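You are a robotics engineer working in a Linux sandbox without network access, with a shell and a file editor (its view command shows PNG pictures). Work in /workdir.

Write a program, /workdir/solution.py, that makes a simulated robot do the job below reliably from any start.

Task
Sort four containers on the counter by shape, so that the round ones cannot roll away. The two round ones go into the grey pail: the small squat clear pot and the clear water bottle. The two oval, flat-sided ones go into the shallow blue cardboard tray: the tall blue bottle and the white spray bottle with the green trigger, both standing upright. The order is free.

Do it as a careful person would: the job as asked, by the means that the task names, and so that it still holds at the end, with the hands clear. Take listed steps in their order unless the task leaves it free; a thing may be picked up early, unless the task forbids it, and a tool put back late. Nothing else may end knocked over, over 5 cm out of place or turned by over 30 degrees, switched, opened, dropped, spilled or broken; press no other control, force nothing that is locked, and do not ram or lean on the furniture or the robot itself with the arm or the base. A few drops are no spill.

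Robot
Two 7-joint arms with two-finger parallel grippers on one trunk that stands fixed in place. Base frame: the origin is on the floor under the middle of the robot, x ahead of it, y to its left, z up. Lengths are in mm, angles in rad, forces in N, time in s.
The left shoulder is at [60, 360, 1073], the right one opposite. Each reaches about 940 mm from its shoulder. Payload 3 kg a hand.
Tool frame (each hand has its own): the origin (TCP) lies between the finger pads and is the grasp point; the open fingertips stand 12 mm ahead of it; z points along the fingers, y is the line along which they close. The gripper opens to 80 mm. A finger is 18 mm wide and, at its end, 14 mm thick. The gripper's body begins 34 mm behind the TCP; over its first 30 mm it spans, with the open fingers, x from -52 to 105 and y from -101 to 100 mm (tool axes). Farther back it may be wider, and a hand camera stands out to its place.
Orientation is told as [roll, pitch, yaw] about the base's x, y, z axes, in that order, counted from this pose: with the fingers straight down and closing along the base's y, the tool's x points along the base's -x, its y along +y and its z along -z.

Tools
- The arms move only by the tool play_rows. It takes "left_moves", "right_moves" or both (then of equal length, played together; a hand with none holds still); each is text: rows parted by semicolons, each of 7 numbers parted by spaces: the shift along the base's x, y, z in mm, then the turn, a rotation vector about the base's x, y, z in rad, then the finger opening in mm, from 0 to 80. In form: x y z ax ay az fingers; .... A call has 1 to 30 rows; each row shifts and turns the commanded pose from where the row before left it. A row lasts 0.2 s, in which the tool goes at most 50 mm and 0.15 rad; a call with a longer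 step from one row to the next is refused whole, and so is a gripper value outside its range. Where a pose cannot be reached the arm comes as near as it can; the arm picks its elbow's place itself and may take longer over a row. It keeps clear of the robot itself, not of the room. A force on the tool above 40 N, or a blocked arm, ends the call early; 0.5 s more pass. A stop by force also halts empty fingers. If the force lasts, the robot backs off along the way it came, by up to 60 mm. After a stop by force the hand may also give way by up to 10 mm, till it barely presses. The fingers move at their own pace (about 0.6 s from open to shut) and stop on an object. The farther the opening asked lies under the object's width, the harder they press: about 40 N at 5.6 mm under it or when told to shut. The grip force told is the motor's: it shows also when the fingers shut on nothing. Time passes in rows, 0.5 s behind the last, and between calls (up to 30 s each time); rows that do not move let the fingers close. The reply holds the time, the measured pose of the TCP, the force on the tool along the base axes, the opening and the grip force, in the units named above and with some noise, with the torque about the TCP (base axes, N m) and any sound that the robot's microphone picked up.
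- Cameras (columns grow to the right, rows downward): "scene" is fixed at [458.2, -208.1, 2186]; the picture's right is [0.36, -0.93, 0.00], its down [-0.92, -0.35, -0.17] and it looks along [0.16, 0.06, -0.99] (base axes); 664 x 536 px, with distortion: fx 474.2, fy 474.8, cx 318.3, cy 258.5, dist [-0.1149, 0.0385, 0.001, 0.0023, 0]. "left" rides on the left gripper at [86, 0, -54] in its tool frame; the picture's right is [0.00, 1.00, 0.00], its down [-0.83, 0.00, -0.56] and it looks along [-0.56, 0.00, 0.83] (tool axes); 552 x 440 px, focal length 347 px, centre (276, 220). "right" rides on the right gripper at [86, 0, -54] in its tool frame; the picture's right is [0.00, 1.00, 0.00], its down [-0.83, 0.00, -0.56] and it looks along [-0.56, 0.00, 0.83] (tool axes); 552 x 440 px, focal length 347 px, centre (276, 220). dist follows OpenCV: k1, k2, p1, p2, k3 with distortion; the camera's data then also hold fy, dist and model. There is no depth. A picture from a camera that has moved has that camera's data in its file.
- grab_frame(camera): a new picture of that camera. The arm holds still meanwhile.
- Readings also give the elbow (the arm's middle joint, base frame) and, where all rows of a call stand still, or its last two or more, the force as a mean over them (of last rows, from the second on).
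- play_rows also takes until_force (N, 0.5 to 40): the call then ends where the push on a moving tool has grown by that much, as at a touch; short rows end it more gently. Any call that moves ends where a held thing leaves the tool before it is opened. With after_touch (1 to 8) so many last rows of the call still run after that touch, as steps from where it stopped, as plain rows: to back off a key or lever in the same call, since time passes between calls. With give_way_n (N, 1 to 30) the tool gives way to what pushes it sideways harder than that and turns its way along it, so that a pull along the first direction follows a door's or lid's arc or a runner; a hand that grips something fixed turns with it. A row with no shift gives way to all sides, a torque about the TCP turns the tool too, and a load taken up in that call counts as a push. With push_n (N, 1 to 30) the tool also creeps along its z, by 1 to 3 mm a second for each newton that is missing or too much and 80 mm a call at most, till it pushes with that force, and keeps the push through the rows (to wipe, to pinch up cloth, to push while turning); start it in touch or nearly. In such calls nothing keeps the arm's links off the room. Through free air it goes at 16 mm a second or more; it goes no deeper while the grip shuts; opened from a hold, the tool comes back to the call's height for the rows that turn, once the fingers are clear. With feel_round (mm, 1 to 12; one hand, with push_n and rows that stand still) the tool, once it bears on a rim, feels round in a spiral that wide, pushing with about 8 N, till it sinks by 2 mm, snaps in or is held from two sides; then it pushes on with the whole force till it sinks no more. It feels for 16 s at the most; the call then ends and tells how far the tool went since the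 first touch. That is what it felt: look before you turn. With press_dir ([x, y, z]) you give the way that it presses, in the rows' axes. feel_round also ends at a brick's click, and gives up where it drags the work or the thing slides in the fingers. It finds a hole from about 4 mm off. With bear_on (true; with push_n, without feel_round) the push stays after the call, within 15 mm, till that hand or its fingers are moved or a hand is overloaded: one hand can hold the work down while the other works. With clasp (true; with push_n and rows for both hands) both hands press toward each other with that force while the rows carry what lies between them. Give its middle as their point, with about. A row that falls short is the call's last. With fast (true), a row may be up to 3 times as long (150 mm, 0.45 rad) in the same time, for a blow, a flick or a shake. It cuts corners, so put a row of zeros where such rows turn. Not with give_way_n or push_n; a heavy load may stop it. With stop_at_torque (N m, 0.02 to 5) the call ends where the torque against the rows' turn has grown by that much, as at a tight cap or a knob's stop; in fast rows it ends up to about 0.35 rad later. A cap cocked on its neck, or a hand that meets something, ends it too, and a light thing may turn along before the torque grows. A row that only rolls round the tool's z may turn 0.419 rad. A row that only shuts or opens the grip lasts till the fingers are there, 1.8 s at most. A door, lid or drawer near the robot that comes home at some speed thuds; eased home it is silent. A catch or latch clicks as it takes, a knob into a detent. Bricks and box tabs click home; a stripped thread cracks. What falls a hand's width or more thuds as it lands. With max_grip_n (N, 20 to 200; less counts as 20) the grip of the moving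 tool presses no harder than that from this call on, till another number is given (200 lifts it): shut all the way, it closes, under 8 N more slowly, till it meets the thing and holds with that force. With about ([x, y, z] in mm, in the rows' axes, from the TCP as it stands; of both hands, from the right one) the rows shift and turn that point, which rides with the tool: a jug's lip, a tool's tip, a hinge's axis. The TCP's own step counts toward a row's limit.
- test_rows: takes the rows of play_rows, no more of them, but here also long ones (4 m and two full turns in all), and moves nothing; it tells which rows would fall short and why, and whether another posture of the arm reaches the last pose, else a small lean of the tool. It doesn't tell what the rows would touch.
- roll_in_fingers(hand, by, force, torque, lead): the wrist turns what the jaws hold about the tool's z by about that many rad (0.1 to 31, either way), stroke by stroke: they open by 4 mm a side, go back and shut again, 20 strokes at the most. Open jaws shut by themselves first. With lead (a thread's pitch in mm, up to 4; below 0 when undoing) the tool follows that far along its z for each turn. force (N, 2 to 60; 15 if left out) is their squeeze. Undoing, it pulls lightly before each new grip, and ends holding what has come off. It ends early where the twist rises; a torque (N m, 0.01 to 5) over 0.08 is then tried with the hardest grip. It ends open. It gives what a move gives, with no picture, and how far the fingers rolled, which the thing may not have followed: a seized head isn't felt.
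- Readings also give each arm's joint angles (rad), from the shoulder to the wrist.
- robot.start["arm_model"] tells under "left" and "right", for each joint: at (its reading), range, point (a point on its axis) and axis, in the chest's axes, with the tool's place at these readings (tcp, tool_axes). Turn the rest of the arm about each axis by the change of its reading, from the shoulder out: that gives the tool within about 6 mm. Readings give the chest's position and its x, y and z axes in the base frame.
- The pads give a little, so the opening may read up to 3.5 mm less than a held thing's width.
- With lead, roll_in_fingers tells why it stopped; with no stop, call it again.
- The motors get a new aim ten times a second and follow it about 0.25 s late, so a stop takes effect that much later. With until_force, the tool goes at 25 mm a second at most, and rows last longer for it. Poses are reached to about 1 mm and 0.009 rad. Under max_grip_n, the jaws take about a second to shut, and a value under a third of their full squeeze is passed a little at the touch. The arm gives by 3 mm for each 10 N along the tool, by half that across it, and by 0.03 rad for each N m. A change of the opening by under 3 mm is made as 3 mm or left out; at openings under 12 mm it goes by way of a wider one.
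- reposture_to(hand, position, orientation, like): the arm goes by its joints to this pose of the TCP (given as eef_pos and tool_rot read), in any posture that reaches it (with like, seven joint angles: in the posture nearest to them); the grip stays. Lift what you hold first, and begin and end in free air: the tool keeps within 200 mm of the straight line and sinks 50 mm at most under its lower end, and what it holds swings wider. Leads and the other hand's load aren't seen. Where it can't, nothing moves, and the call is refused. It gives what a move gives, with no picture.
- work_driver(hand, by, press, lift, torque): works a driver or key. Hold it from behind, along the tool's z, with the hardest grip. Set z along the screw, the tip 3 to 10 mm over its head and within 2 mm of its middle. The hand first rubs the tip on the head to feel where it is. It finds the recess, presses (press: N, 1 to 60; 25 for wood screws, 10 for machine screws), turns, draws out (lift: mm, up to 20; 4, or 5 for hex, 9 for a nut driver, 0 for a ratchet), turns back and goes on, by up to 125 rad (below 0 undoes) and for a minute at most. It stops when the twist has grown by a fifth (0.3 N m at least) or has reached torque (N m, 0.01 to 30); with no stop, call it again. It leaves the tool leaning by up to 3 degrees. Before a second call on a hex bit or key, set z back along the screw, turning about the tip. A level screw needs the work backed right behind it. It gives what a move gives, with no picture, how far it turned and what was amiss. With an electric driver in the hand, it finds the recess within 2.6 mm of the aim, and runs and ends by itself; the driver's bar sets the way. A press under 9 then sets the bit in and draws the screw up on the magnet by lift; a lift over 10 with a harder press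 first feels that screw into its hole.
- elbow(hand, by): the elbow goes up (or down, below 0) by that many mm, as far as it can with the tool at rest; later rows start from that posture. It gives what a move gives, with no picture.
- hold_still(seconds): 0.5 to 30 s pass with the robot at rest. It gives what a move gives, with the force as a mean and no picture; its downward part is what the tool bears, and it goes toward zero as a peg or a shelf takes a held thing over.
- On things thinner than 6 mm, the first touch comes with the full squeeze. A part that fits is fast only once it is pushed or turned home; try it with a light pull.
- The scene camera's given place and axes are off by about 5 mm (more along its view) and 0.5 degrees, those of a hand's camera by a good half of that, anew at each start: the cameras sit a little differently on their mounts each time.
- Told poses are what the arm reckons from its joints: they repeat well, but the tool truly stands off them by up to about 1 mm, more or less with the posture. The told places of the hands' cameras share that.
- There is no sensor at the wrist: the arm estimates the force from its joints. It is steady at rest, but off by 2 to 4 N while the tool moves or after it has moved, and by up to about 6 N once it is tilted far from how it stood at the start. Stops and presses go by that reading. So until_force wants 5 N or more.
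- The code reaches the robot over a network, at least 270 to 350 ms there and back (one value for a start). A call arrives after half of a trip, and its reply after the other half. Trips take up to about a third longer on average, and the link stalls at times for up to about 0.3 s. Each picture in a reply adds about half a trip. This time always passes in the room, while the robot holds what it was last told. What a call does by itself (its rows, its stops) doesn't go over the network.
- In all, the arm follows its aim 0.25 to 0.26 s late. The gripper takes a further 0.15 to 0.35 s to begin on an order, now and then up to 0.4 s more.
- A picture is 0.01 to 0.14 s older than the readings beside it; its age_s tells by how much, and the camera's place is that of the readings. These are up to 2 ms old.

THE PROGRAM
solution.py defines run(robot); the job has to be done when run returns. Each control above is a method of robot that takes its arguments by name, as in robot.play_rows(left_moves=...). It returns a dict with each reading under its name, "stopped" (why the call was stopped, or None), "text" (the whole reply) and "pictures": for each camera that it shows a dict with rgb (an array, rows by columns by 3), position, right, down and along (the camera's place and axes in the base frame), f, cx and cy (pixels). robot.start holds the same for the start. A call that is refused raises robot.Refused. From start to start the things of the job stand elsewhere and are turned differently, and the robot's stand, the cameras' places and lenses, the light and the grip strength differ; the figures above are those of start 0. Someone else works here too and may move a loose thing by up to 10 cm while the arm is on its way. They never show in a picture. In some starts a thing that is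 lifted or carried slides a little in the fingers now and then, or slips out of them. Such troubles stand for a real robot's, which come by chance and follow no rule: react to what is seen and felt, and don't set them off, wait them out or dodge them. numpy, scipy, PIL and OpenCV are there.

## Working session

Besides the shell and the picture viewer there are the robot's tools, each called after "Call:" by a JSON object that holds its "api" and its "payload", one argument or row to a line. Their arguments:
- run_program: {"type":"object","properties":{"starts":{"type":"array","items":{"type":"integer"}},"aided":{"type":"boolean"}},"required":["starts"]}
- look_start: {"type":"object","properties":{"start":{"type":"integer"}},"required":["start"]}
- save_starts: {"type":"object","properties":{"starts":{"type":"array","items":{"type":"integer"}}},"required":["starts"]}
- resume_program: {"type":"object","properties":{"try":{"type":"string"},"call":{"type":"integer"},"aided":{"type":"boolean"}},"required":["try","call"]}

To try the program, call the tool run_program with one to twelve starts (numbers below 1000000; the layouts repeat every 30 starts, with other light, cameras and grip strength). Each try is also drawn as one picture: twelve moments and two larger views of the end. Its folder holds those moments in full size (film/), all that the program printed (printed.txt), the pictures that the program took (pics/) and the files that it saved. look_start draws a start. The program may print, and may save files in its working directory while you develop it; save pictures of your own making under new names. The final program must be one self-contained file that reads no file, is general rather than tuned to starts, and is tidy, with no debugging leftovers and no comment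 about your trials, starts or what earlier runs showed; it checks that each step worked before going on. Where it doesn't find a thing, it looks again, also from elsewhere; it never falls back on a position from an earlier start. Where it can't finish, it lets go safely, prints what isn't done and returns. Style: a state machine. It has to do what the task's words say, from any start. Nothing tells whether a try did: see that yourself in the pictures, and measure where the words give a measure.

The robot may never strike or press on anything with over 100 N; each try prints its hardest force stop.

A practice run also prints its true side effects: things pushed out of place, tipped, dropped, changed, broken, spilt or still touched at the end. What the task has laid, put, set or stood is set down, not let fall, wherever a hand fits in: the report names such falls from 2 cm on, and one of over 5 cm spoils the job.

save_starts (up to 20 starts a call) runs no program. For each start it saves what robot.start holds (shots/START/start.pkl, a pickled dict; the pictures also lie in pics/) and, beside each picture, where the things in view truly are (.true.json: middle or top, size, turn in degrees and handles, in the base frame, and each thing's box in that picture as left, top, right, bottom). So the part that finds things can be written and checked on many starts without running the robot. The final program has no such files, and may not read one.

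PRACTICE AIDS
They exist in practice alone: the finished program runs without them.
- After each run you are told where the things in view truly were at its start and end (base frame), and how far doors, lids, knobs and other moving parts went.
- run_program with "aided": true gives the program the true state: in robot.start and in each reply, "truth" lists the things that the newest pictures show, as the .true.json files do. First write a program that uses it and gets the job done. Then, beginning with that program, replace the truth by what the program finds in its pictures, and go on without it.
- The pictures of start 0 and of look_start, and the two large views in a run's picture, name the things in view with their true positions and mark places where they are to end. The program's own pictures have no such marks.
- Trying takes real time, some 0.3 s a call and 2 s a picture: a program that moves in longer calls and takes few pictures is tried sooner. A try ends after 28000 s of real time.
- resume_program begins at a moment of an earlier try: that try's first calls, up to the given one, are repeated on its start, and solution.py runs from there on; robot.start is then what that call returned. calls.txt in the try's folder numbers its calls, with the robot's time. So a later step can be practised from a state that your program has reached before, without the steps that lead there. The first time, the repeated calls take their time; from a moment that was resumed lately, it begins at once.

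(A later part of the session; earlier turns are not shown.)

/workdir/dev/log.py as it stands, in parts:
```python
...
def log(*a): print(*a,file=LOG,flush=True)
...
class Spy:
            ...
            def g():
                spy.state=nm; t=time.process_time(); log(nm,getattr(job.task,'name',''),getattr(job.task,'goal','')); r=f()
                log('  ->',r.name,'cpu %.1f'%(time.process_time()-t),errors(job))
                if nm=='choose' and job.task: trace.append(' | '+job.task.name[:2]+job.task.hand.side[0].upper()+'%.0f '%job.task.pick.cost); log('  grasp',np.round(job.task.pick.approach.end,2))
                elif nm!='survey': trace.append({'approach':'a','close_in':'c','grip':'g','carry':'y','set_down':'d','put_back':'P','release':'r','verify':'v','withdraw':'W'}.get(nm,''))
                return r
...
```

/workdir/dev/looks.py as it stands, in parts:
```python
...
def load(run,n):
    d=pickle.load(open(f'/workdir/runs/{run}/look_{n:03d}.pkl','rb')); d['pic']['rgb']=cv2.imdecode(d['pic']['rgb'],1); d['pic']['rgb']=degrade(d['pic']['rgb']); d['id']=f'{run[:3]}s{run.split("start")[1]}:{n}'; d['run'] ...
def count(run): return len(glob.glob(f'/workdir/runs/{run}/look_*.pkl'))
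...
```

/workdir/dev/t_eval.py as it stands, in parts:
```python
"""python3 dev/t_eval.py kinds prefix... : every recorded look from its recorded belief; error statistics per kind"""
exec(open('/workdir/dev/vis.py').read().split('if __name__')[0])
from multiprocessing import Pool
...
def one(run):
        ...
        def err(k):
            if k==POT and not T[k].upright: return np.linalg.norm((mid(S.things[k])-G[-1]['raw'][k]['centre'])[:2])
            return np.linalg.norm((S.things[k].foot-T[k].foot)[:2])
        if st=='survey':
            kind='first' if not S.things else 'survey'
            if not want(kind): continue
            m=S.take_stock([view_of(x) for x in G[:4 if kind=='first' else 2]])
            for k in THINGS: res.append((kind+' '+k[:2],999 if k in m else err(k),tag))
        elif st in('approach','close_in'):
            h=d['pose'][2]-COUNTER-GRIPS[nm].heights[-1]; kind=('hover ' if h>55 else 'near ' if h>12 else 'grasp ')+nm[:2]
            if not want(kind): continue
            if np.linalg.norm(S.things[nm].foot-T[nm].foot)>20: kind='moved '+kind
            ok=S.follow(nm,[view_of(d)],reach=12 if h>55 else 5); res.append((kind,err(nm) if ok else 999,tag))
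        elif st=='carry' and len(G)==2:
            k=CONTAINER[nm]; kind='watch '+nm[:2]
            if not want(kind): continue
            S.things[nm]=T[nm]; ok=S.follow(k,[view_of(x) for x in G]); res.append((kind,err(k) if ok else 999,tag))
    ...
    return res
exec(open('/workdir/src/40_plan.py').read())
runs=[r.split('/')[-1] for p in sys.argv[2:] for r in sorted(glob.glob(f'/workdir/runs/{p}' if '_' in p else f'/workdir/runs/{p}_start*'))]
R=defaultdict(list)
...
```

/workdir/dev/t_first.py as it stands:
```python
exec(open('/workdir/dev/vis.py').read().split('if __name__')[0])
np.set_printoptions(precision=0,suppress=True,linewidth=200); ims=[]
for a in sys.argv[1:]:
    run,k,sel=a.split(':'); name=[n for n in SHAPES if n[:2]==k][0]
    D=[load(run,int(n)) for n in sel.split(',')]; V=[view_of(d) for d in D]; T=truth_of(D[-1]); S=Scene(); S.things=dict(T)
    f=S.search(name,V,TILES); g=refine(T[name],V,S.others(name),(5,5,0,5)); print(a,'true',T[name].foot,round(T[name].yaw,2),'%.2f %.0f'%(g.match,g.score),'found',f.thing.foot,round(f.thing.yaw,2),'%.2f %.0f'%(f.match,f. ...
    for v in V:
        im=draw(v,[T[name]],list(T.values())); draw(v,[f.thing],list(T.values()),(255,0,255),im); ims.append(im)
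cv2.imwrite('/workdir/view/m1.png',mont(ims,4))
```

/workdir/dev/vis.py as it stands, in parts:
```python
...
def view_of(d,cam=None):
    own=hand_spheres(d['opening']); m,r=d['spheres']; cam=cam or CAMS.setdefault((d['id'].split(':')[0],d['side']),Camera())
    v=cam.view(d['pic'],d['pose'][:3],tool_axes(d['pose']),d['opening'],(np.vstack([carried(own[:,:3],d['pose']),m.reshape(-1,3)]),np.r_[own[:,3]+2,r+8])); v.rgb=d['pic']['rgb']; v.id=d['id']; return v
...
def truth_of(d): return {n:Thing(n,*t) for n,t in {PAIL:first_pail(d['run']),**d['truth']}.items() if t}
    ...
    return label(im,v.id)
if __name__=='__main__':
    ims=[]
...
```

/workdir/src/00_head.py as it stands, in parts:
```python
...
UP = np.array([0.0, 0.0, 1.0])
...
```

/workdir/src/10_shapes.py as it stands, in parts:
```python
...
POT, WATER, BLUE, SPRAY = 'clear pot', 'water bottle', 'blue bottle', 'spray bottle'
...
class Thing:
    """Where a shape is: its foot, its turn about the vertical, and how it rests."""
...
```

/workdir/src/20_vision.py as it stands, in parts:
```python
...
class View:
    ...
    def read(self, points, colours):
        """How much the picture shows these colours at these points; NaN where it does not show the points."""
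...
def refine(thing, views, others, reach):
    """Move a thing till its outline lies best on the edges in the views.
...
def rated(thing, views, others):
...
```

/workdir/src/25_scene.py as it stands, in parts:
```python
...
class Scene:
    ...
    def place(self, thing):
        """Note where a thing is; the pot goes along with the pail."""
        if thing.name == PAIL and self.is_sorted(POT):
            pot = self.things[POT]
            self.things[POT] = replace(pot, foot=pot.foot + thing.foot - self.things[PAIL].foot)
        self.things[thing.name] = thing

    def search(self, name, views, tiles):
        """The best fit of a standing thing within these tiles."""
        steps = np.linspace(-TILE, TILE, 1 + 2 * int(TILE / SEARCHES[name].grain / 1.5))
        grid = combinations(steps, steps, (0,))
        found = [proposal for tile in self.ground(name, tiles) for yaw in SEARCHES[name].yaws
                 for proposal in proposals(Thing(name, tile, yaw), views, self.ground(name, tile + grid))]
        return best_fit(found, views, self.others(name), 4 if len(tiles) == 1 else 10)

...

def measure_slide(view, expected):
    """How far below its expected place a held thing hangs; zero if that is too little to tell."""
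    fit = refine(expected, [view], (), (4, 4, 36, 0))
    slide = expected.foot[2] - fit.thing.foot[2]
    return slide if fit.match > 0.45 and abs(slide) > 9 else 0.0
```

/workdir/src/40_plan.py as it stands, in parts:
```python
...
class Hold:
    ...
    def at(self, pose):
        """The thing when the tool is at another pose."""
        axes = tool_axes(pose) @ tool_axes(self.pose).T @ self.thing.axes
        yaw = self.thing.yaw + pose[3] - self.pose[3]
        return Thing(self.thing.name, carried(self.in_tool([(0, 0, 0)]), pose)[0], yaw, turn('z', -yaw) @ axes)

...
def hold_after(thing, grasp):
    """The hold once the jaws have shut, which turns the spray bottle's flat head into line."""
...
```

```bash
cd /workdir; cat > dev/grips.py <<'E'
import sys,glob,re
for pre in sys.argv[1:]:
  for r in sorted(glob.glob(f'/workdir/runs/{pre}_start*'),key=lambda r:int(r.split('start')[1])):
    L=open(r+'/log.txt').read().split('\n'); out=r.split('/')[-1]+':'
    for i,l in enumerate(L):
        if l.startswith('grip '):
            rows=[x for x in L[i+1:i+12] if ' o ' in x and ' F ' in x][:3]; f=[x.split(' o ')[1].split()[1] for x in rows]; fz=re.search(r'F \[.*?, .*?, (.*?)\]',rows[1]).group(1)
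            nxt=[x for x in L[i+1:i+9] if x.startswith('  ->')][0].split()[1]
            out+=f" {l.split()[1][:2]} {'/'.join('%.0f'%float(x) for x in f)}"+('' if nxt=='CARRY' else '*'+nxt[0])
    print(out)
E
python3 dev/grips.py 019 020 021; sed -n '/^grip spray/,/^withdraw/p' runs/019_start4/log.txt | head -20 | cut -c1-130
```

```text
019_start0: bl 40/40/39 sp 40/40/40 sp 40/40/40 cl 19/19/19 wa 40/40/40
019_start1: sp 34/34/34 bl 34/34/35 cl 19/20/20 wa 34/34/34
019_start3: bl 22/22/22 sp 22/22/22 cl 22/22/22 wa 22/22/22
019_start4: bl 34/33/33 sp 33/32/34 sp 33/33/33 cl 19/19/19 wa 33/34/33
020_start32: bl 44/43/43 sp 43/43/43 cl 21/21/21 wa 43/43/43
020_start35: sp 24/24/24 bl 24/24/24 cl 19/18/19 wa 24/24/24
020_start36: bl 37/39/38 sp 38/38/38 cl 18/18/19 wa 38/39/38
020_start37: bl 35/35/35 sp 34/35/35 cl 17/20/20 wa 35/35/35
020_start38: bl 44/45/44 sp 44/43/45 cl 17/17/17 wa 44/44/44
020_start39: bl 29/28/28 sp 29/29/29 cl 17/17/17 wa 29/29/29
020_start40: bl 37/37/37 sp 37/37/38 cl 18/17/17 wa 36/37/37
020_start41: bl 22/22/23 sp 22/22/22 cl 22/22/22 wa 22/22/22
020_start42: bl 22/22/22*P bl 22/22/22 sp 22/22/22 wa 22/22/22 cl 22/22/22 wa 22/22/22
020_start43: bl 33/32/33 sp 33/33/33 cl 19/19/18 wa 33/33/33
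020_start44: bl 35/35/34 sp 35/36/35 cl 21/21/20 wa 35/35/35
020_start45: bl 23/23/23 sp 23/23/23 cl 18/18/18 wa 24/23/23
021_start46: bl 41/41/41 sp 40/40/41 wa 41/41/42
021_start47: bl 35/35/35 sp 35/35/35 cl 20/20/21 wa 35/35/35
021_start48: bl 34/34/34 sp 34/34/34*P sp 34/34/34 cl 19/19/19 wa 34/34/33
021_start49: sp 28/29/29 bl 29/29/29 cl 17/17/17 wa 29/29/29
021_start60: bl 40/40/39 sp 40/40/40 cl 19/20/19 wa 40/40/40
021_start61: sp 37/37/37 bl 37/36/37 cl 18/18/18 wa 37/36/37
021_start62: bl 36/36/36 sp 36/36/36 cl 20/22/19 wa 36/36/36
021_start63: bl 26/0/0*W bl 26/26/26 sp 26/26/26 cl 18/18/17 wa 26/26/26
021_start64: bl 20/20/20 sp 20/20/20 cl 19/20/19 wa 20/20/20
021_start65: sp 43/43/42 bl 43/43/43 cl 21/21/21 wa 43/43/42
021_start66: bl 42/42/43*P bl 43/43/43 sp 43/43/43 cl 16/16/17 wa 43/43/43
021_start67: bl 37/37/36 sp 37/37/37 cl 18/17/18 wa 37/37/37
grip spray bottle tray
   46 t100 right [890.7, -234.1, 1159.8] F [-2.7, -1.5, 0.2] o 24.1 33.2  
   47 t103 right [891.5, -234.1, 1200.6] F [-1.4, -0.3, -8.4] o 23.7 32.5  
      truth spray bottle [ 890. -234.  915.] -> [ 887. -235.  916.] yaw 5 tilt 3
   48 look 19 right
  -> CARRY cpu 0.1  tr 5/1 pa 1 bl 1/5 sp 4/4 wa 1 cl 1
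carry spray bottle tray
   49 t109 right [613.6, -469.8, 1200.4] F [-1.6, -1.6, -7.4] o 23.7 33.6  
      truth spray bottle [ 887. -235.  916.] -> [ 608. -471.  917.] yaw 10 tilt 2
   50 look 20 right
   51 t111 right [615.4, -470.1, 1256.9] F [-1.3, -0.3, -0.7] o 0.0 25.1 stopped in row 3 (right hand): the held thing left the to
      truth spray bottle [ 609. -471.  917.] -> [ 598. -473.  913.] yaw 11 tilt 8
  -> WITHDRAW cpu 0.9  tr 5/1 pa 1 bl 1/5 sp 378/-2 wa 1 cl 1
withdraw spray bottle tray
grip spray bottle tray
   63 t136 right [617.4, -471.3, 1160.2] F [0.3, -0.2, -1.7] o 24.1 33.0  
   64 t138 right [617.3, -471.8, 1200.1] F [-0.9, -0.8, -8.6] o 24.1 32.6  
      truth spray bottle [ 617. -472.  915.] -> [ 617. -472.  955.] yaw 10 tilt 0
   65 look 26 right
  -> CARRY cpu 0.1  tr 5/1 pa 1 bl 1/5 sp 0/1 wa 1 cl 1
```

```bash
cd /workdir; cat > dev/slides.py <<'E'
import sys,glob,re
for pre in sys.argv[1:]:
  for r in sorted(glob.glob(f'/workdir/runs/{pre}_start*'),key=lambda r:int(r.split('start')[1])):
    out=''; st=nm=''; k=0; off=None
    L=open(r+'/log.txt').read().split('\n')
    for i,l in enumerate(L):
        if l and not l.startswith(' '):
            st=l.split()[0]; nm=' '.join(l.split()[1:3])
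            if st=='grip': k+=1; off=None; side=None
        m=re.match(r' +\d+ t(\d+) (\w+) \[(.*?)\] F',l)
        if m and st in('grip','carry','put_back','set_down') and nm[:2]!='cl':
            z=float(m.group(3).split(',')[2])
            if off is None: off=z-915; side=m.group(2); t0=int(m.group(1)); tz=915; continue
            if m.group(2)!=side: continue
            for x in L[i+1:i+4]:
                if 'truth' not in x: break
                if nm in x: tz=float(re.findall(r'-?\d+\.',x.split('yaw')[0])[5])
            if z-tz-off>5: out+=f' #{k}{nm[:2]} {st} +{int(m.group(1))-t0}s by {z-tz-off:.0f} at {z-off-915:.0f}'+(' OUT' if 'left the tool' in l else '')+';'; off=z-tz
    if out: print(r.split('/')[-1],out)
E
python3 dev/slides.py 016 017 019 020 021; cat /tmp/stress.txt
```

```text
016_start4  #2sp grip +2s by 40 at 40 OUT;
016_start6  #1bl grip +2s by 22 at 40;
017_start12  #2sp grip +2s by 42 at 41 OUT;
017_start14  #1bl grip +2s by 40 at 40 OUT;
017_start15  #2sp grip +3s by 23 at 40;
019_start4  #2sp grip +3s by 40 at 41; #2sp carry +11s by 59 at 57 OUT;
020_start42  #1bl grip +3s by 30 at 40;
021_start48  #2sp grip +2s by 30 at 40;
021_start63  #1bl grip +2s by 40 at 40 OUT;
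021_start66  #1bl grip +2s by 35 at 39;
== blur=1.8
```

```bash
cd /workdir; ps aux --sort=-%cpu | head -6 | cut -c1-170; cat /tmp/stress.txt
```

```text
USER       PID %CPU %MEM    VSZ   RSS TTY      STAT START   TIME COMMAND
root      2757  0.5  0.0      0     0 ?        I    19:38   1:05 [kdamond.0]
== blur=1.8
```

```bash
cd /workdir; export OMP_NUM_THREADS=1 OPENBLAS_NUM_THREADS=1; cat > dev/t_slide.py <<'E'
exec(open('/workdir/dev/vis.py').read().split('if __name__')[0]); exec(open('/workdir/src/40_plan.py').read())
from multiprocessing import Pool
def one(run):
    res=[]; L=[load(run,i) for i in range(count(run))]; [view_of(d) for d in L[:8]]
    for n,d in enumerate(L):
        nm=d['name']; T=truth_of(d)
        if d['state']=='close_in': g=d; side=d['side']; hold=hold_after(Thing(nm,*d['belief'][nm]),d['pose']); z0=T[nm].foot[2]
        elif d['state'] in('grip','carry') and d['side']==side and nm!=POT and 15<d['opening']<60:
            e=hold.at(d['pose']); true=z0+d['pose'][2]-g['pose'][2]-T[nm].foot[2]; v=view_of(d)
            f=slide_fit(v,e); res.append((nm[:2],e.foot[2]-f.thing.foot[2],true,f.match,rated(e,[v],()).match,f"{run}:{n}",np.degrees(d['pose'][4])))
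    return res
def slide_fit(v,e): return refine(replace(e,foot=e.foot-15*UP),[v],(),(4,4,36,0))
if os.environ.get('F'): exec(os.environ['F'])
runs=[r.split('/')[-1] for p in sys.argv[1:] for r in sorted(glob.glob(f'/workdir/runs/{p}_start*'))]
with Pool(2) as P: R=sum(P.map(one,runs,1),[])
for k in ('bl','sp','wa'):
    r=[x for x in R if x[0]==k]; e=np.array([x[1]-x[2] for x in r]); print(k,len(r),'err pct',np.percentile(e,[0,5,50,95,100]).round(1),'match pct',np.percentile([x[3] for x in r],[0,5,50]).round(2))
    for x in r:
        if abs(x[1]-x[2])>7 or x[2]>8: print('   est %.0f true %.0f match %.2f unslid %.2f %s pitch %.0f'%x[1:])
E
timeout 550 python3 dev/t_slide.py 016 017 019 020 021; cat /tmp/stress.txt
```

```text
bl 214 err pct [-4.  -3.   0.9  5.6  7. ] match pct [0.71 0.73 0.91]
   est 27 true 22 match 1.00 unslid 0.72 016_start6:11 pitch 25
   est 8 true 1 match 0.95 unslid 0.86 019_start3:10 pitch 35
   est 8 true 1 match 0.95 unslid 0.88 019_start3:12 pitch 35
   est 28 true 30 match 0.93 unslid 0.43 020_start42:7 pitch -0
   est 7 true -0 match 0.87 unslid 0.84 021_start63:14 pitch 35
   est 34 true 35 match 0.89 unslid 0.55 021_start66:7 pitch 16
sp 237 err pct [-29.9  -4.1   0.5   8.4  13.1] match pct [0.16 0.73 0.89]
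   est 7 true -0 match 0.95 unslid 0.93 017_start11:19 pitch -0
   est 9 true 1 match 0.94 unslid 0.96 017_start11:21 pitch -0
   est 8 true -0 match 0.91 unslid 0.89 017_start11:23 pitch 0
   est 8 true -0 match 0.88 unslid 0.91 017_start11:25 pitch 0
   est 18 true 23 match 0.92 unslid 0.36 017_start15:19 pitch 45
   est 9 true -1 match 0.78 unslid 0.85 019_start3:20 pitch 25
   est 10 true 0 match 0.72 unslid 0.86 019_start3:21 pitch 25
   est 9 true -1 match 0.70 unslid 0.84 019_start3:22 pitch 25
   est 10 true 0 match 0.70 unslid 0.82 019_start3:23 pitch 25
   est 10 true 0 match 0.71 unslid 0.82 019_start3:25 pitch 25
   est 33 true 40 match 0.41 unslid 0.15 019_start4:19 pitch 35
   est 9 true 39 match 0.16 unslid 0.12 019_start4:20 pitch 35
   est 9 true 0 match 0.88 unslid 0.85 019_start4:28 pitch -0
   est 8 true -0 match 0.96 unslid 0.98 020_start41:19 pitch 0
   est 8 true 0 match 0.96 unslid 0.97 020_start41:20 pitch 0
   est 11 true 0 match 0.97 unslid 0.98 020_start41:21 pitch 0
   est 8 true -0 match 0.98 unslid 0.97 020_start41:22 pitch 0
   est 13 true 0 match 0.70 unslid 0.92 021_start46:34 pitch 16
   est 13 true 0 match 0.78 unslid 0.92 021_start46:36 pitch 16
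   est 28 true 30 match 0.89 unslid 0.11 021_start48:19 pitch 55
wa 225 err pct [-5.1 -2.5  0.2  3.2  9. ] match pct [0.98 1.   1.  ]
   est 10 true 0 match 1.00 unslid 1.00 017_start16:47 pitch -45
== blur=1.8
  first pa 4/10 999@021s61:0 999@020s39:0 999@020s37:0
  first sp 3/10 999@021s61:0 999@020s35:0 999@020s32:0
  hover sp 1/10 999@020s32:16
== noise=10
```

```bash
cd /workdir; export OMP_NUM_THREADS=1 OPENBLAS_NUM_THREADS=1; python3 - <<'E'
p='src/25_scene.py'; s=open(p).read()
old=s[s.index('def measure_slide'):]
s=s.replace(old,'''def measure_slide(view, expected):
    """How far below its expected place a held thing hangs; zero if it shows about as well at that place."""
    held = refine(expected, [view], (), (4, 4, 4, 0))
    slid = refine(replace(expected, foot=expected.foot - 15 * UP), [view], (), (4, 4, 36, 0))
    return expected.foot[2] - slid.thing.foot[2] if slid.match > held.match + 0.12 else 0.0


''')
open(p,'w').write(s)
p='dev/t_slide.py'; s=open(p).read()
s=s.replace("e.foot[2]-f.thing.foot[2],true","measure_slide(v,e),true").replace("rated(e,[v],()).match","refine(e,[v],(),(4,4,4,0)).match")
open(p,'w').write(s)
E
DEG=blur=1.8 python3 dev/t_first.py 021_start61:pa:0,1,2,3 020_start35:sp:0,1,2,3; DEG=blur=1.8 EV=1 python3 dev/vis.py 4 0.8 021_start61:0,1,2,3; cat /tmp/stress.txt
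```

```text
021_start61:pa:0,1,2,3 true [638. 346. 915.] 2.34 0.50 177 found [640. 344. 915.] 0.0 0.50 178
020_start35:sp:0,1,2,3 true [ 820. -436.  915.] 0.16 0.49 196 found [ 821. -438.  915.] 0.15 0.49 192
0.21533989906311035
== blur=1.8
  first pa 4/10 999@021s61:0 999@020s39:0 999@020s37:0
  first sp 3/10 999@021s61:0 999@020s35:0 999@020s32:0
  hover sp 1/10 999@020s32:16
== noise=10
```

View /workdir/view/m1.png

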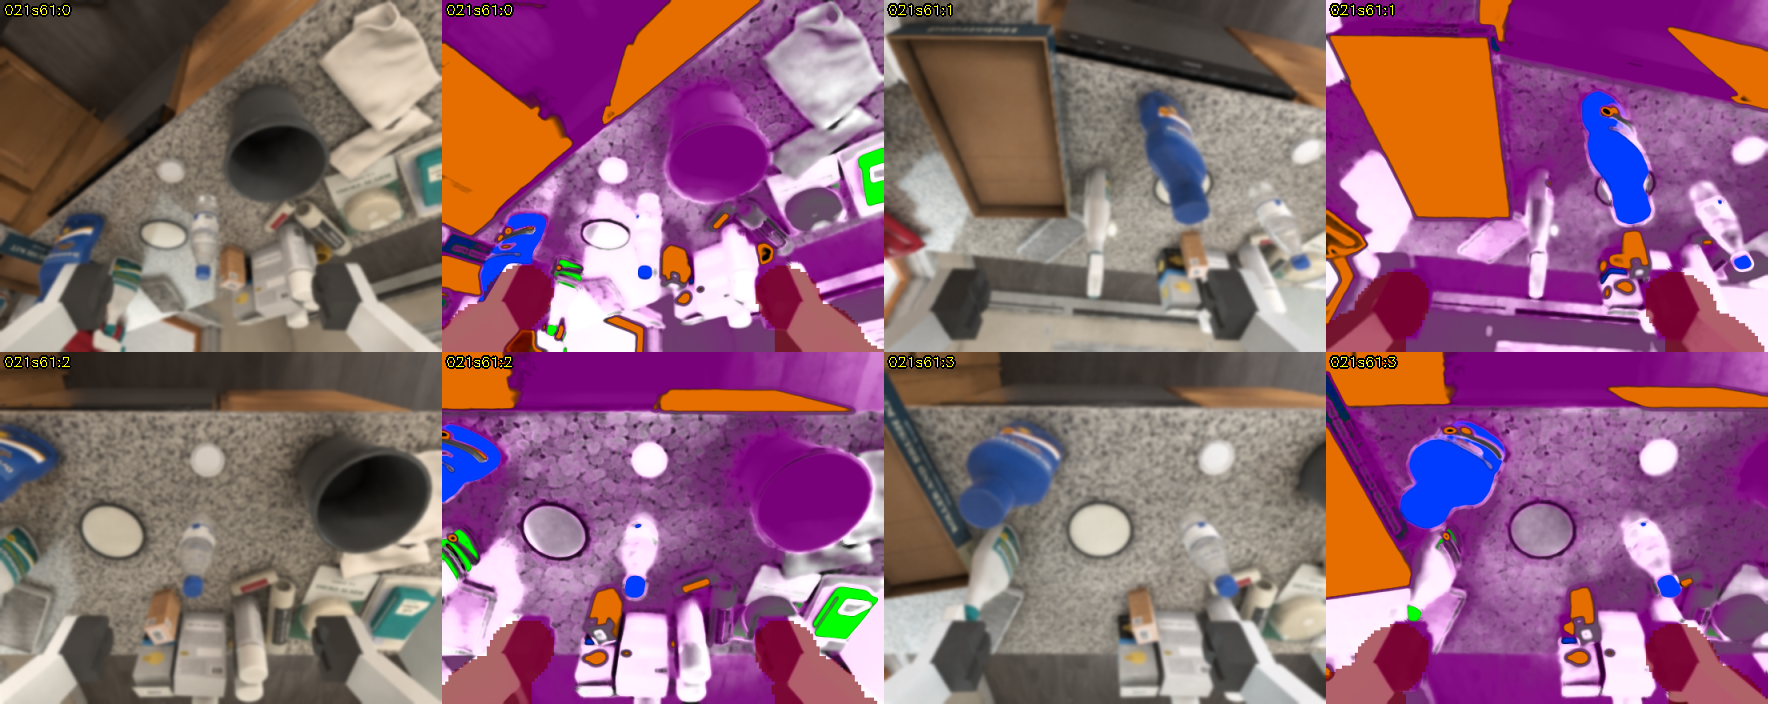

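```bash
cd /workdir && cat /tmp/stress.txt; ls; ls src dev; wc -l src/*.py; ps aux | grep python | head
```

```text
== blur=1.8
  first pa 4/10 999@021s61:0 999@020s39:0 999@020s37:0
  first sp 3/10 999@021s61:0 999@020s35:0 999@020s32:0
  hover sp 1/10 999@020s32:16
== noise=10
build.sh
dev
pics
runs
shots
solution.py
src
src_v1
src_v2
start0
view
dev:
_pt.py
aided1.py
base.py
body1.py
ev0.py
ev1.py
ex1.py
ex2.py
ex3.py
ex4.py
ex5.py
grips.py
kin.py
log.py
looks.py
mock.py
mont.py
mp.py
plan_test.py
rect.py
slides.py
stats.py
stress.sh
t2.py
t_cams.py
t_eval.py
t_find.py
t_first.py
t_fit.py
t_pad.py
t_pad2.py
t_pad3.py
t_pot.py
t_refine.py
t_replay.py
t_search.py
t_shape.py
t_show.py
t_slide.py
truth.py
truthscene.py
vis.py
world.py

src:
00_head.py
10_shapes.py
20_vision.py
25_scene.py
30_arm.py
40_plan.py
50_hand.py
60_job.py
   64 src/00_head.py
  121 src/10_shapes.py
  232 src/20_vision.py
  137 src/25_scene.py
  110 src/30_arm.py
  299 src/40_plan.py
   72 src/50_hand.py
  370 src/60_job.py
 1405 total
agent     6524  0.0  0.0   4320  2616 ?        S    23:17   0:00 grep python
```

```bash
cd /workdir && cat src/00_head.py src/10_shapes.py src/20_vision.py
```

```text
"""Sort four containers by shape: the round ones into the pail, the oval ones into the tray.

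Things are found by fitting their shapes to the pictures, moves are planned against those shapes,
and a state machine runs the job and checks every step. Lengths are in mm, angles in rad.
A tool pose is (x, y, z, yaw, pitch), so the fingers always close along a level line.
"""
import functools
import itertools
from collections import Counter
from dataclasses import dataclass, field, replace
from enum import Enum, auto

import cv2
import numpy as np
from scipy import ndimage
from scipy.spatial import cKDTree
from scipy.spatial.transform import Rotation

COUNTER = 915.0
PAIL_HEIGHT, PAIL_FLOOR, PAIL_FLOOR_RADIUS = 165.0, 4.0, 65.0
TRAY_SIZE, TRAY_FLOOR = np.array([408.0, 221.0, 70.0]), 37.0
OPEN = 80.0
UP = np.array([0.0, 0.0, 1.0])
FINGERS_DOWN = np.diag([-1.0, 1.0, -1.0])


def turn(axis, angle):
    """Rotation matrices about the base's x, y or z axis, one for each angle."""
    angle = np.asarray(angle, float)
    i, j = {'x': (1, 2), 'y': (2, 0), 'z': (0, 1)}[axis]
    matrix = np.broadcast_to(np.eye(3), angle.shape + (3, 3)).copy()
    matrix[..., i, i] = matrix[..., j, j] = np.cos(angle)
    matrix[..., j, i] = np.sin(angle)
    matrix[..., i, j] = -np.sin(angle)
    return matrix


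def tool_axes(pose):
    return turn('z', pose[..., 3]) @ turn('y', -pose[..., 4]) @ FINGERS_DOWN


def carried(points, pose):
    """Points of the tool frame in the base frame, for each pose."""
    return points @ np.swapaxes(tool_axes(pose), -1, -2) + pose[..., None, :3]


def shifted(pose, by):
    moved = np.array(pose, float)
    moved[..., :3] += by
    return moved


def unit(vector):
    return vector / np.linalg.norm(vector, axis=-1, keepdims=True)


def wrapped(angle, period=2 * np.pi):
    return (angle + period / 2) % period - period / 2


def combinations(*values):
    return np.array(list(itertools.product(*values)), float)


# ---------------------------------------------------------------- shapes

def ring(z, half_x, half_y=None, count=20):
    angle = np.arange(count) * 2 * np.pi / count
    return np.c_[half_x * np.cos(angle), (half_y or half_x) * np.sin(angle), np.full(count, z)]


def column(colour, *profile):
    """Convex slices of a body whose profile is given as (z, radius) or (z, half x, half y)."""
    return [(colour, np.stack([ring(*low), ring(*high)]))
            for low, high in zip(profile, profile[1:])]


def plate(colour, thickness, *outline, y=0.0):
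    """A flat convex part, given by its outline in x and z."""
    return [(colour, np.array([[(x, y + side * thickness / 2, z) for x, z in outline]
                               for side in (-1, 1)], float))]


def walls(colour, length, width, *heights):
    corners = np.array([(1, 1), (-1, 1), (-1, -1), (1, -1)]) * (length / 2, width / 2)
    return [(colour, np.array([np.c_[corners, np.full(4, z)] for z in heights]))]


def mantle(loops, spacing=4.0):
    """Points all over the mantle between two closed loops."""
    points = []
    for index in range(loops.shape[1]):
        corners = loops[:, [index - 1, index]]
        across = np.linalg.norm(corners[:, 1] - corners[:, 0], axis=1).max()
        along = np.linalg.norm(corners[1] - corners[0], axis=1).max()
        edges = np.linspace(corners[:, 0], corners[:, 1], int(across / spacing) + 1, endpoint=False)
        points.append(np.linspace(edges[:, 0], edges[:, 1], int(along / spacing) + 2).reshape(-1, 3))
    return np.vstack(points)


def thinned(points, spacing):
    return points[np.unique(np.round(points / spacing), axis=0, return_index=True)[1]]


class Shape:
    """A rigid thing made of convex parts. Its origin is the middle of its foot."""

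    def __init__(self, parts, hollow=False):
        self.parts = parts
        points = [mantle(loops) for _, loops in parts]
        if not hollow:
            top = parts[-1][1][1]
            points.append(mantle(np.stack([top, np.broadcast_to(top.mean(axis=0), top.shape)])))
        self.surface = thinned(np.vstack(points), 4.0)
        self.coarse = thinned(self.surface, 24.0)
        self.height, self.radius = self.surface[:, 2].max(), self.surface[:, 0].max()


POT, WATER, BLUE, SPRAY = 'clear pot', 'water bottle', 'blue bottle', 'spray bottle'
PAIL, TRAY, PADS, POT_IN_PAIL = 'pail', 'tray', 'finger pads', 'pot against the dark pail'
PAD = ((9, -4.2), (9, 10.5), (6, 12), (-6, 12), (-9, 10.5), (-9, -4.2))
SHAPES = {
    POT: Shape(column('clear', (0, 27), (18, 30)) + column('pale', (18, 33.3), (20, 33))),
    POT_IN_PAIL: Shape(column('lit', (0, 27), (18, 30)) + column('lit', (18, 33.3), (20, 33))),
    WATER: Shape(column('clear', (0, 32), (135, 32), (185, 15), (197.5, 14))
                 + column('blue', (197.5, 15.8), (214.5, 15.2))),
    BLUE: Shape(column('blue', (0, 57, 33), (56, 57, 33), (94, 51, 29), (146, 58, 35), (172, 55, 33),
                       (198, 38, 28), (219, 23), (228, 23))
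                + column('blue', (228, 24.2), (264.5, 24))),
    SPRAY: Shape(column('white', (0, 52, 31), (100, 56, 31), (148, 34, 22), (186, 14), (208, 13.5))
                 + column('green', (208, 15.8), (223.5, 15.2)) + column('green', (223.5, 10), (236, 9.5))
                 + plate('green', 13, (36, 242), (41, 243), (47, 222), (44, 199), (41, 199))
                 + plate('green', 15, (45, 253), (58, 252), (58, 265), (45, 265))
                 + plate('white', 25, (-36, 226), (-28, 224), (-16, 234), (-30, 259))
                 + plate('white', 24, (-16, 234), (12, 236), (44, 248), (44, 269), (-22, 264), (-30, 259))),
    PAIL: Shape(column('lining', (0, 66), (PAIL_HEIGHT, 81))
                + column('dark', (0, 70), (147, 82)) + column('dark', (147, 85), (PAIL_HEIGHT, 85.5)), hollow=True),
    TRAY: Shape(walls('navy', *TRAY_SIZE[:2], 0, TRAY_SIZE[2] - 2)
                + walls('brown', *TRAY_SIZE[:2], TRAY_SIZE[2] - 2, TRAY_SIZE[2]), hollow=True),
    PADS: Shape(plate('dark', 9, *PAD, y=44.5) + plate('dark', 9, *PAD, y=-44.5)),
}
THINGS = (TRAY, PAIL, BLUE, SPRAY, WATER, POT)
CONTAINER = {BLUE: TRAY, SPRAY: TRAY, POT: PAIL, WATER: PAIL}


@dataclass(frozen=True, eq=False)
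class Thing:
    """Where a shape is: its foot, its turn about the vertical, and how it rests."""
    name: str
    foot: np.ndarray
    yaw: float = 0.0
    rest: np.ndarray = field(default_factory=lambda: np.eye(3))

    @property
    def shape(self):
        return SHAPES[self.name]

    @property
    def axes(self):
        return turn('z', self.yaw) @ self.rest

    @property
    def upright(self):
        return self.rest[2, 2] > 0.95

    @property
    def directed(self):
        """Whether its turn about the vertical shows."""
        return self.name in (BLUE, SPRAY, TRAY) or not self.upright

    def to_base(self, points):
        return np.asarray(points, float) @ self.axes.T + self.foot

    def to_own(self, points):
        return (points - self.foot) @ self.axes


def is_inside(thing, container):
    middle = container.to_own(thing.to_base((0, 0, thing.shape.height / 3)))
    if container.name == PAIL:
        leaning = 0.15 * thing.shape.height
        return bool(np.hypot(*middle[:2]) < PAIL_FLOOR_RADIUS + leaning and middle[2] < PAIL_HEIGHT)
    return bool((np.abs(middle[:2]) < TRAY_SIZE[:2] / 2 - 25).all())


# ---------------------------------------------------------------- seeing

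# The colours that are told apart, and how much their edges count.
COLOURS = {'blue': 1.5, 'green': 4.0, 'brown': 1.0, 'dark': 1.0, 'white': 0.6, 'pale': 1.5, 'lit': 1.0}
SPECKLE, COUNTER_TINT = 18.0, np.array([0.04, 0.0, -0.06], np.float32)
BLACK = 8.0


def ramp(value, low, high):
    return np.clip((value - low) / (high - low), 0, 1)


def envelopes(light, width):
    """The picture without its bright spots, and without its dark spots, of up to this width."""
    spot = cv2.getStructuringElement(cv2.MORPH_ELLIPSE, (2 * int(width / 2) + 1,) * 2)
    return cv2.morphologyEx(light, cv2.MORPH_OPEN, spot), cv2.morphologyEx(light, cv2.MORPH_CLOSE, spot)


def colour_maps(logs, level, speckle):
    """How much each pixel looks like each of the COLOURS, given the counter's level and its speckles' size."""
    red, green, blue = np.moveaxis(logs - level, 2, 0)
    light, grey = (red + green + blue) / 3, ramp(np.ptp(logs, axis=2), 0.4, 0.25)
    cool = ramp(cv2.GaussianBlur(blue - red, (0, 0), 1.2), -0.02, 0.05)
    darkest, brightest = envelopes(light, speckle)
    smooth = ramp(brightest - darkest, 0.4, 0.05)
    finely_darkest, finely_brightest = envelopes(light, speckle / 2)
    finely_smooth = ramp(finely_brightest - finely_darkest, 0.25, 0.03)
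    maps = {'blue': 1.4 * ramp(blue - np.maximum(red, green), 0.16, 0.38),
            'green': 1.4 * ramp(green - red, 0.22, 0.55) * ramp(blue - green, 0.25, 0.13),
            'brown': 1.4 * ramp(red - blue, 0.18, 0.4) * ramp(red - blue, 1.05, 0.75),
            'dark': 3.4 * grey * ramp(brightest - 0.35 * smooth, 0.3, -0.9),
            'white': 5.0 * grey * ramp(finely_darkest + 0.2 * finely_smooth, -0.6, 0.8),
            'pale': 1.5 * grey * cool * ramp(darkest + 0.4 * smooth, -0.1, 0.5),
            'lit': 1.5 * light}
    return np.stack([maps[colour] for colour in COLOURS])


class View:
    """A picture from a hand's camera. Unless the camera's colour cast is given, it is taken from the counter."""

    def __init__(self, picture, cast=None):
        self.position = np.array(picture['position'], float)
        self.axes = np.array([picture[axis] for axis in ('right', 'down', 'along')], float)
        self.focal, self.centre = picture['f'], np.array([picture['cx'], picture['cy']])
        self.size = np.array(picture['rgb'].shape[1::-1])
        pixels = np.moveaxis(np.mgrid[:self.size[1]:4, :self.size[0]:4][::-1], 0, -1) + 1.5
        self.rays = unit(np.dstack([pixels - self.centre, np.full(pixels.shape[:2], self.focal)])) @ self.axes
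        self.free = np.ones(self.size[::-1], bool)

        logs = np.log(cv2.GaussianBlur(picture['rgb'].astype(np.float32), (0, 0), 0.7) + BLACK)
        ranges = (self.position[2] - COUNTER) / np.maximum(-self.rays[..., 2], 0.2)
        spots = self.position + self.rays * ranges[..., None]
        counter = (spots[..., 0] > 480) & (spots[..., 0] < 950) & (np.abs(spots[..., 1]) < 450)
        if cast is None:
            samples = logs[::4, ::4][counter]
            cast = np.median(samples - samples[:, 1:2], axis=0) - COUNTER_TINT
        self.cast = cast
        logs = np.minimum(logs - cast, np.log(255 + BLACK) - cast.max())

        samples = logs[::4, ::4]
        counter &= np.ptp(samples, axis=2) < 0.25
        if counter.sum() < 300:
            counter[:] = True
        counter &= samples[..., 1] > np.percentile(samples[counter, 1], 92) - 1.0
        speckle = np.clip(self.focal * SPECKLE / np.median(ranges[counter]), 6, 40)
        self.colours = colour_maps(logs, np.median(samples[counter], axis=0), speckle)

    def hide(self, middles, radii):
        """Leave out the pixels that these spheres cover."""
        offsets = middles - self.position
        tangents = (offsets ** 2).sum(axis=1) - radii ** 2
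        covered = (self.rays @ offsets[tangents > 0].T > np.sqrt(tangents[tangents > 0])).any(axis=-1)
        self.free = cv2.resize(covered.astype(np.uint8), self.size, interpolation=cv2.INTER_NEAREST) == 0

    def read(self, points, colours):
        """How much the picture shows these colours at these points; NaN where it does not show the points."""
        local = (points - self.position) @ self.axes.T
        flat = local[..., :2] * (self.focal / np.maximum(local[..., 2:], 1)) + self.centre
        inside = np.clip(flat, 0, self.size - 1)
        column, row = np.moveaxis(np.rint(inside).astype(int), -1, 0)
        shown = (flat == inside).all(axis=-1) & (local[..., 2] > 10) & self.free[row, column]
        return np.where(shown, self.colours[colours, row, column], np.nan)


class Cone:
    """The rays from a camera that meet a convex body."""

    def __init__(self, corners, camera):
        self.camera, self.offset = camera, corners.mean(axis=0) - camera
        rays = corners - camera
        along = unit(unit(rays).mean(axis=0))
        side = unit(np.cross(along, (0.13, 0.31, 0.05)))
        flat = rays @ np.c_[side, np.cross(along, side)] / np.maximum(rays @ along, 1)[:, None]
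        rim = rays[cv2.convexHull(flat.astype(np.float32), returnPoints=False)[:, 0]]
        self.rim = np.vstack([rim, rim[:1]])
        self.normals = unit(np.cross(self.rim[1:], rim))

    def covers(self, points):
        return ((points - self.camera) @ self.normals.T < 0).all(axis=1)

    def outline(self, spacing):
        """Evenly spaced points along the body's outline, and the outward direction at each."""
        lengths = np.linalg.norm(np.cross(self.rim[1:], unit(self.rim[:-1])), axis=1)
        run = np.r_[0, np.cumsum(lengths)]
        marks = np.arange(spacing / 2, run[-1], spacing)
        edge = np.searchsorted(run, marks) - 1
        share = ((marks - run[edge]) / lengths[edge])[:, None]
        return self.camera + self.rim[edge] * (1 - share) + self.rim[edge + 1] * share, self.normals[edge]


@functools.lru_cache(maxsize=64)
def cones(thing, view):
    return [Cone(thing.to_base(loops.reshape(-1, 3)), view.position) for _, loops in thing.shape.parts]


class Outline:
    """The edges that a thing would show in a view, each with the colour on its inner side."""

    def __init__(self, thing, view, spacing, others=()):
        self.thing, self.view = thing, view
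        parts = list(zip((colour for colour, _ in thing.shape.parts), cones(thing, view)))
        pieces = [(*cone.outline(spacing), index) for index, (colour, cone) in enumerate(parts) if colour in COLOURS]
        points, normals = (np.vstack([piece[i] for piece in pieces]) for i in (0, 1))
        owners = np.concatenate([np.full(len(piece[0]), piece[2]) for piece in pieces])
        names = np.array([colour for colour, _ in parts])[owners]
        ranges = np.array([np.linalg.norm(cone.offset) for _, cone in parts])
        hidden = np.zeros(len(points), bool)
        for index, (colour, cone) in enumerate(parts):
            in_front = (ranges[index] < ranges[owners]) & (colour != 'clear')
            hidden |= cone.covers(points + normals / 2) & ((names == colour) | in_front)
        for other in others:
            hidden |= self.behind(other, points)
        self.points, self.normals = points[~hidden], normals[~hidden]
        self.colours = np.array([list(COLOURS).index(name) for name in names[~hidden]], int)
        self.weights = spacing * np.array(list(COLOURS.values()))[self.colours]
        self.sizes = self.weights * view.focal / np.linalg.norm(self.points - view.position, axis=1)

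    def behind(self, other, points):
        camera = self.view.position
        covered = np.any([cone.covers(points) for cone in cones(other, self.view)], axis=0)
        if other.name not in CONTAINER and is_inside(self.thing, other):
            return covered & ~Cone(other.to_base(other.shape.parts[-1][1][1]), camera).covers(points)
        return covered & (np.hypot(*(points - camera).T[:2]) > np.hypot(*(other.foot - camera)[:2]))

    def edges(self, shifts, margin):
        """How well each edge shows (shift, edge) with the thing shifted; from -1 to 1, or NaN."""
        inner, outer = (self.view.read(self.points + side * self.normals + shifts[:, None], self.colours)
                        for side in (-0.8 * margin, 1.2 * margin))
        return np.clip(inner - outer, -1, 1)

    def profiles(self, offsets, widths):
        """How well each edge shows (offset, edge) at evenly spaced offsets outward; from -1 to 1, or NaN."""
        step = offsets[1] - offsets[0]
        counts = [round(width / step) for width in widths]
        pad = max(counts)
        stations = offsets[0] + step * (np.arange(len(offsets) + 2 * pad - 1) - pad + 0.5)
        values = self.view.read(self.points + stations[:, None, None] * self.normals, self.colours)
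        middle, steps = pad + np.arange(len(offsets)), []
        for count in counts:
            means = np.lib.stride_tricks.sliding_window_view(values, count, axis=0).mean(axis=-1)
            steps.append(np.clip(means[middle - count] - means[middle], -1, 1))
        return np.mean(steps, axis=0)


# ---------------------------------------------------------------- fitting

@dataclass(frozen=True)
class Fit:
    """A thing fitted to views: how much of its outline they show (in pixels) and the share that matches."""
    thing: Thing
    shown: float
    match: float
    score: float


def refine(thing, views, others, reach):
    """Move a thing till its outline lies best on the edges in the views.

    The reach is given along x, y and z, and for the turn about the vertical as the way of the thing's ends.
    """
    start, reach, lever = thing, np.array(reach, float), thing.shape.radius
    for spans in (reach, np.minimum(reach, 6), np.minimum(reach, 2.5)):
        moves = combinations(*(np.unique(np.linspace(-span, span, 1 + 2 * int(max(span / 3, 5)))) for span in spans))
        span = spans.max()
        offsets = np.arange(-60, 61) * span / 40
        gain, total = np.zeros(len(moves)), 1.0
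        for view in views:
            outline = Outline(thing, view, 4.0, others)
            profiles = outline.profiles(offsets, np.clip(span / np.array([4, 2]), (1.2, 3), (4, 8)))
            use = np.isfinite(profiles[60])
            turning = np.cross(outline.points - thing.foot, outline.normals)[:, 2] / lever
            index = np.rint(moves @ np.c_[outline.normals, turning][use].T * 40 / span).astype(int)
            profiles = np.maximum(np.nan_to_num(profiles[:, use], nan=0.3), -0.2)
            gain += np.take_along_axis(profiles, np.clip(index + 60, 0, 120), axis=0) @ outline.sizes[use]
            total += outline.sizes[use].sum()
        away = (moves + np.r_[thing.foot - start.foot, lever * (thing.yaw - start.yaw)]) / (reach + 1)
        best = moves[np.argmax(gain / total - 0.02 * (away ** 2).sum(axis=1))]
        thing = replace(thing, foot=thing.foot + best[:3], yaw=thing.yaw + best[3] / lever)
    return rated(thing, views, others)


def rated(thing, views, others):
    shown = matched = score = 0.0
    for view in views:
        outline = Outline(thing, view, 4.0, others)
        edges = outline.profiles(np.arange(-2.0, 2.1), (4.0,)).max(axis=0)
        use = np.isfinite(edges)
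        edges = np.maximum(edges[use], 0)
        shown, matched = shown + outline.sizes[use].sum(), matched + outline.sizes[use] @ edges
        score += outline.weights[use] @ (edges - 0.35)
    return Fit(thing, shown, matched / max(shown, 1), score)


class Camera:
    """A hand's camera. It sits a little off its told place, which the open finger pads in its pictures reveal."""

    def __init__(self):
        self.errors, self.cast = [], None

    def view(self, picture, tcp, axes, opening, spheres):
        view = View(picture, self.cast)
        self.cast = view.cast
        if opening > OPEN - 1:
            pads = refine(Thing(PADS, tcp, 0.0, axes), [view], (), (10, 10, 10, 0))
            if pads.match > 0.6:
                self.errors.append((tcp - pads.thing.foot) @ axes)
        if self.errors:
            view.position += axes @ np.median(self.errors, axis=0)
        view.hide(*spheres)
        return view
```

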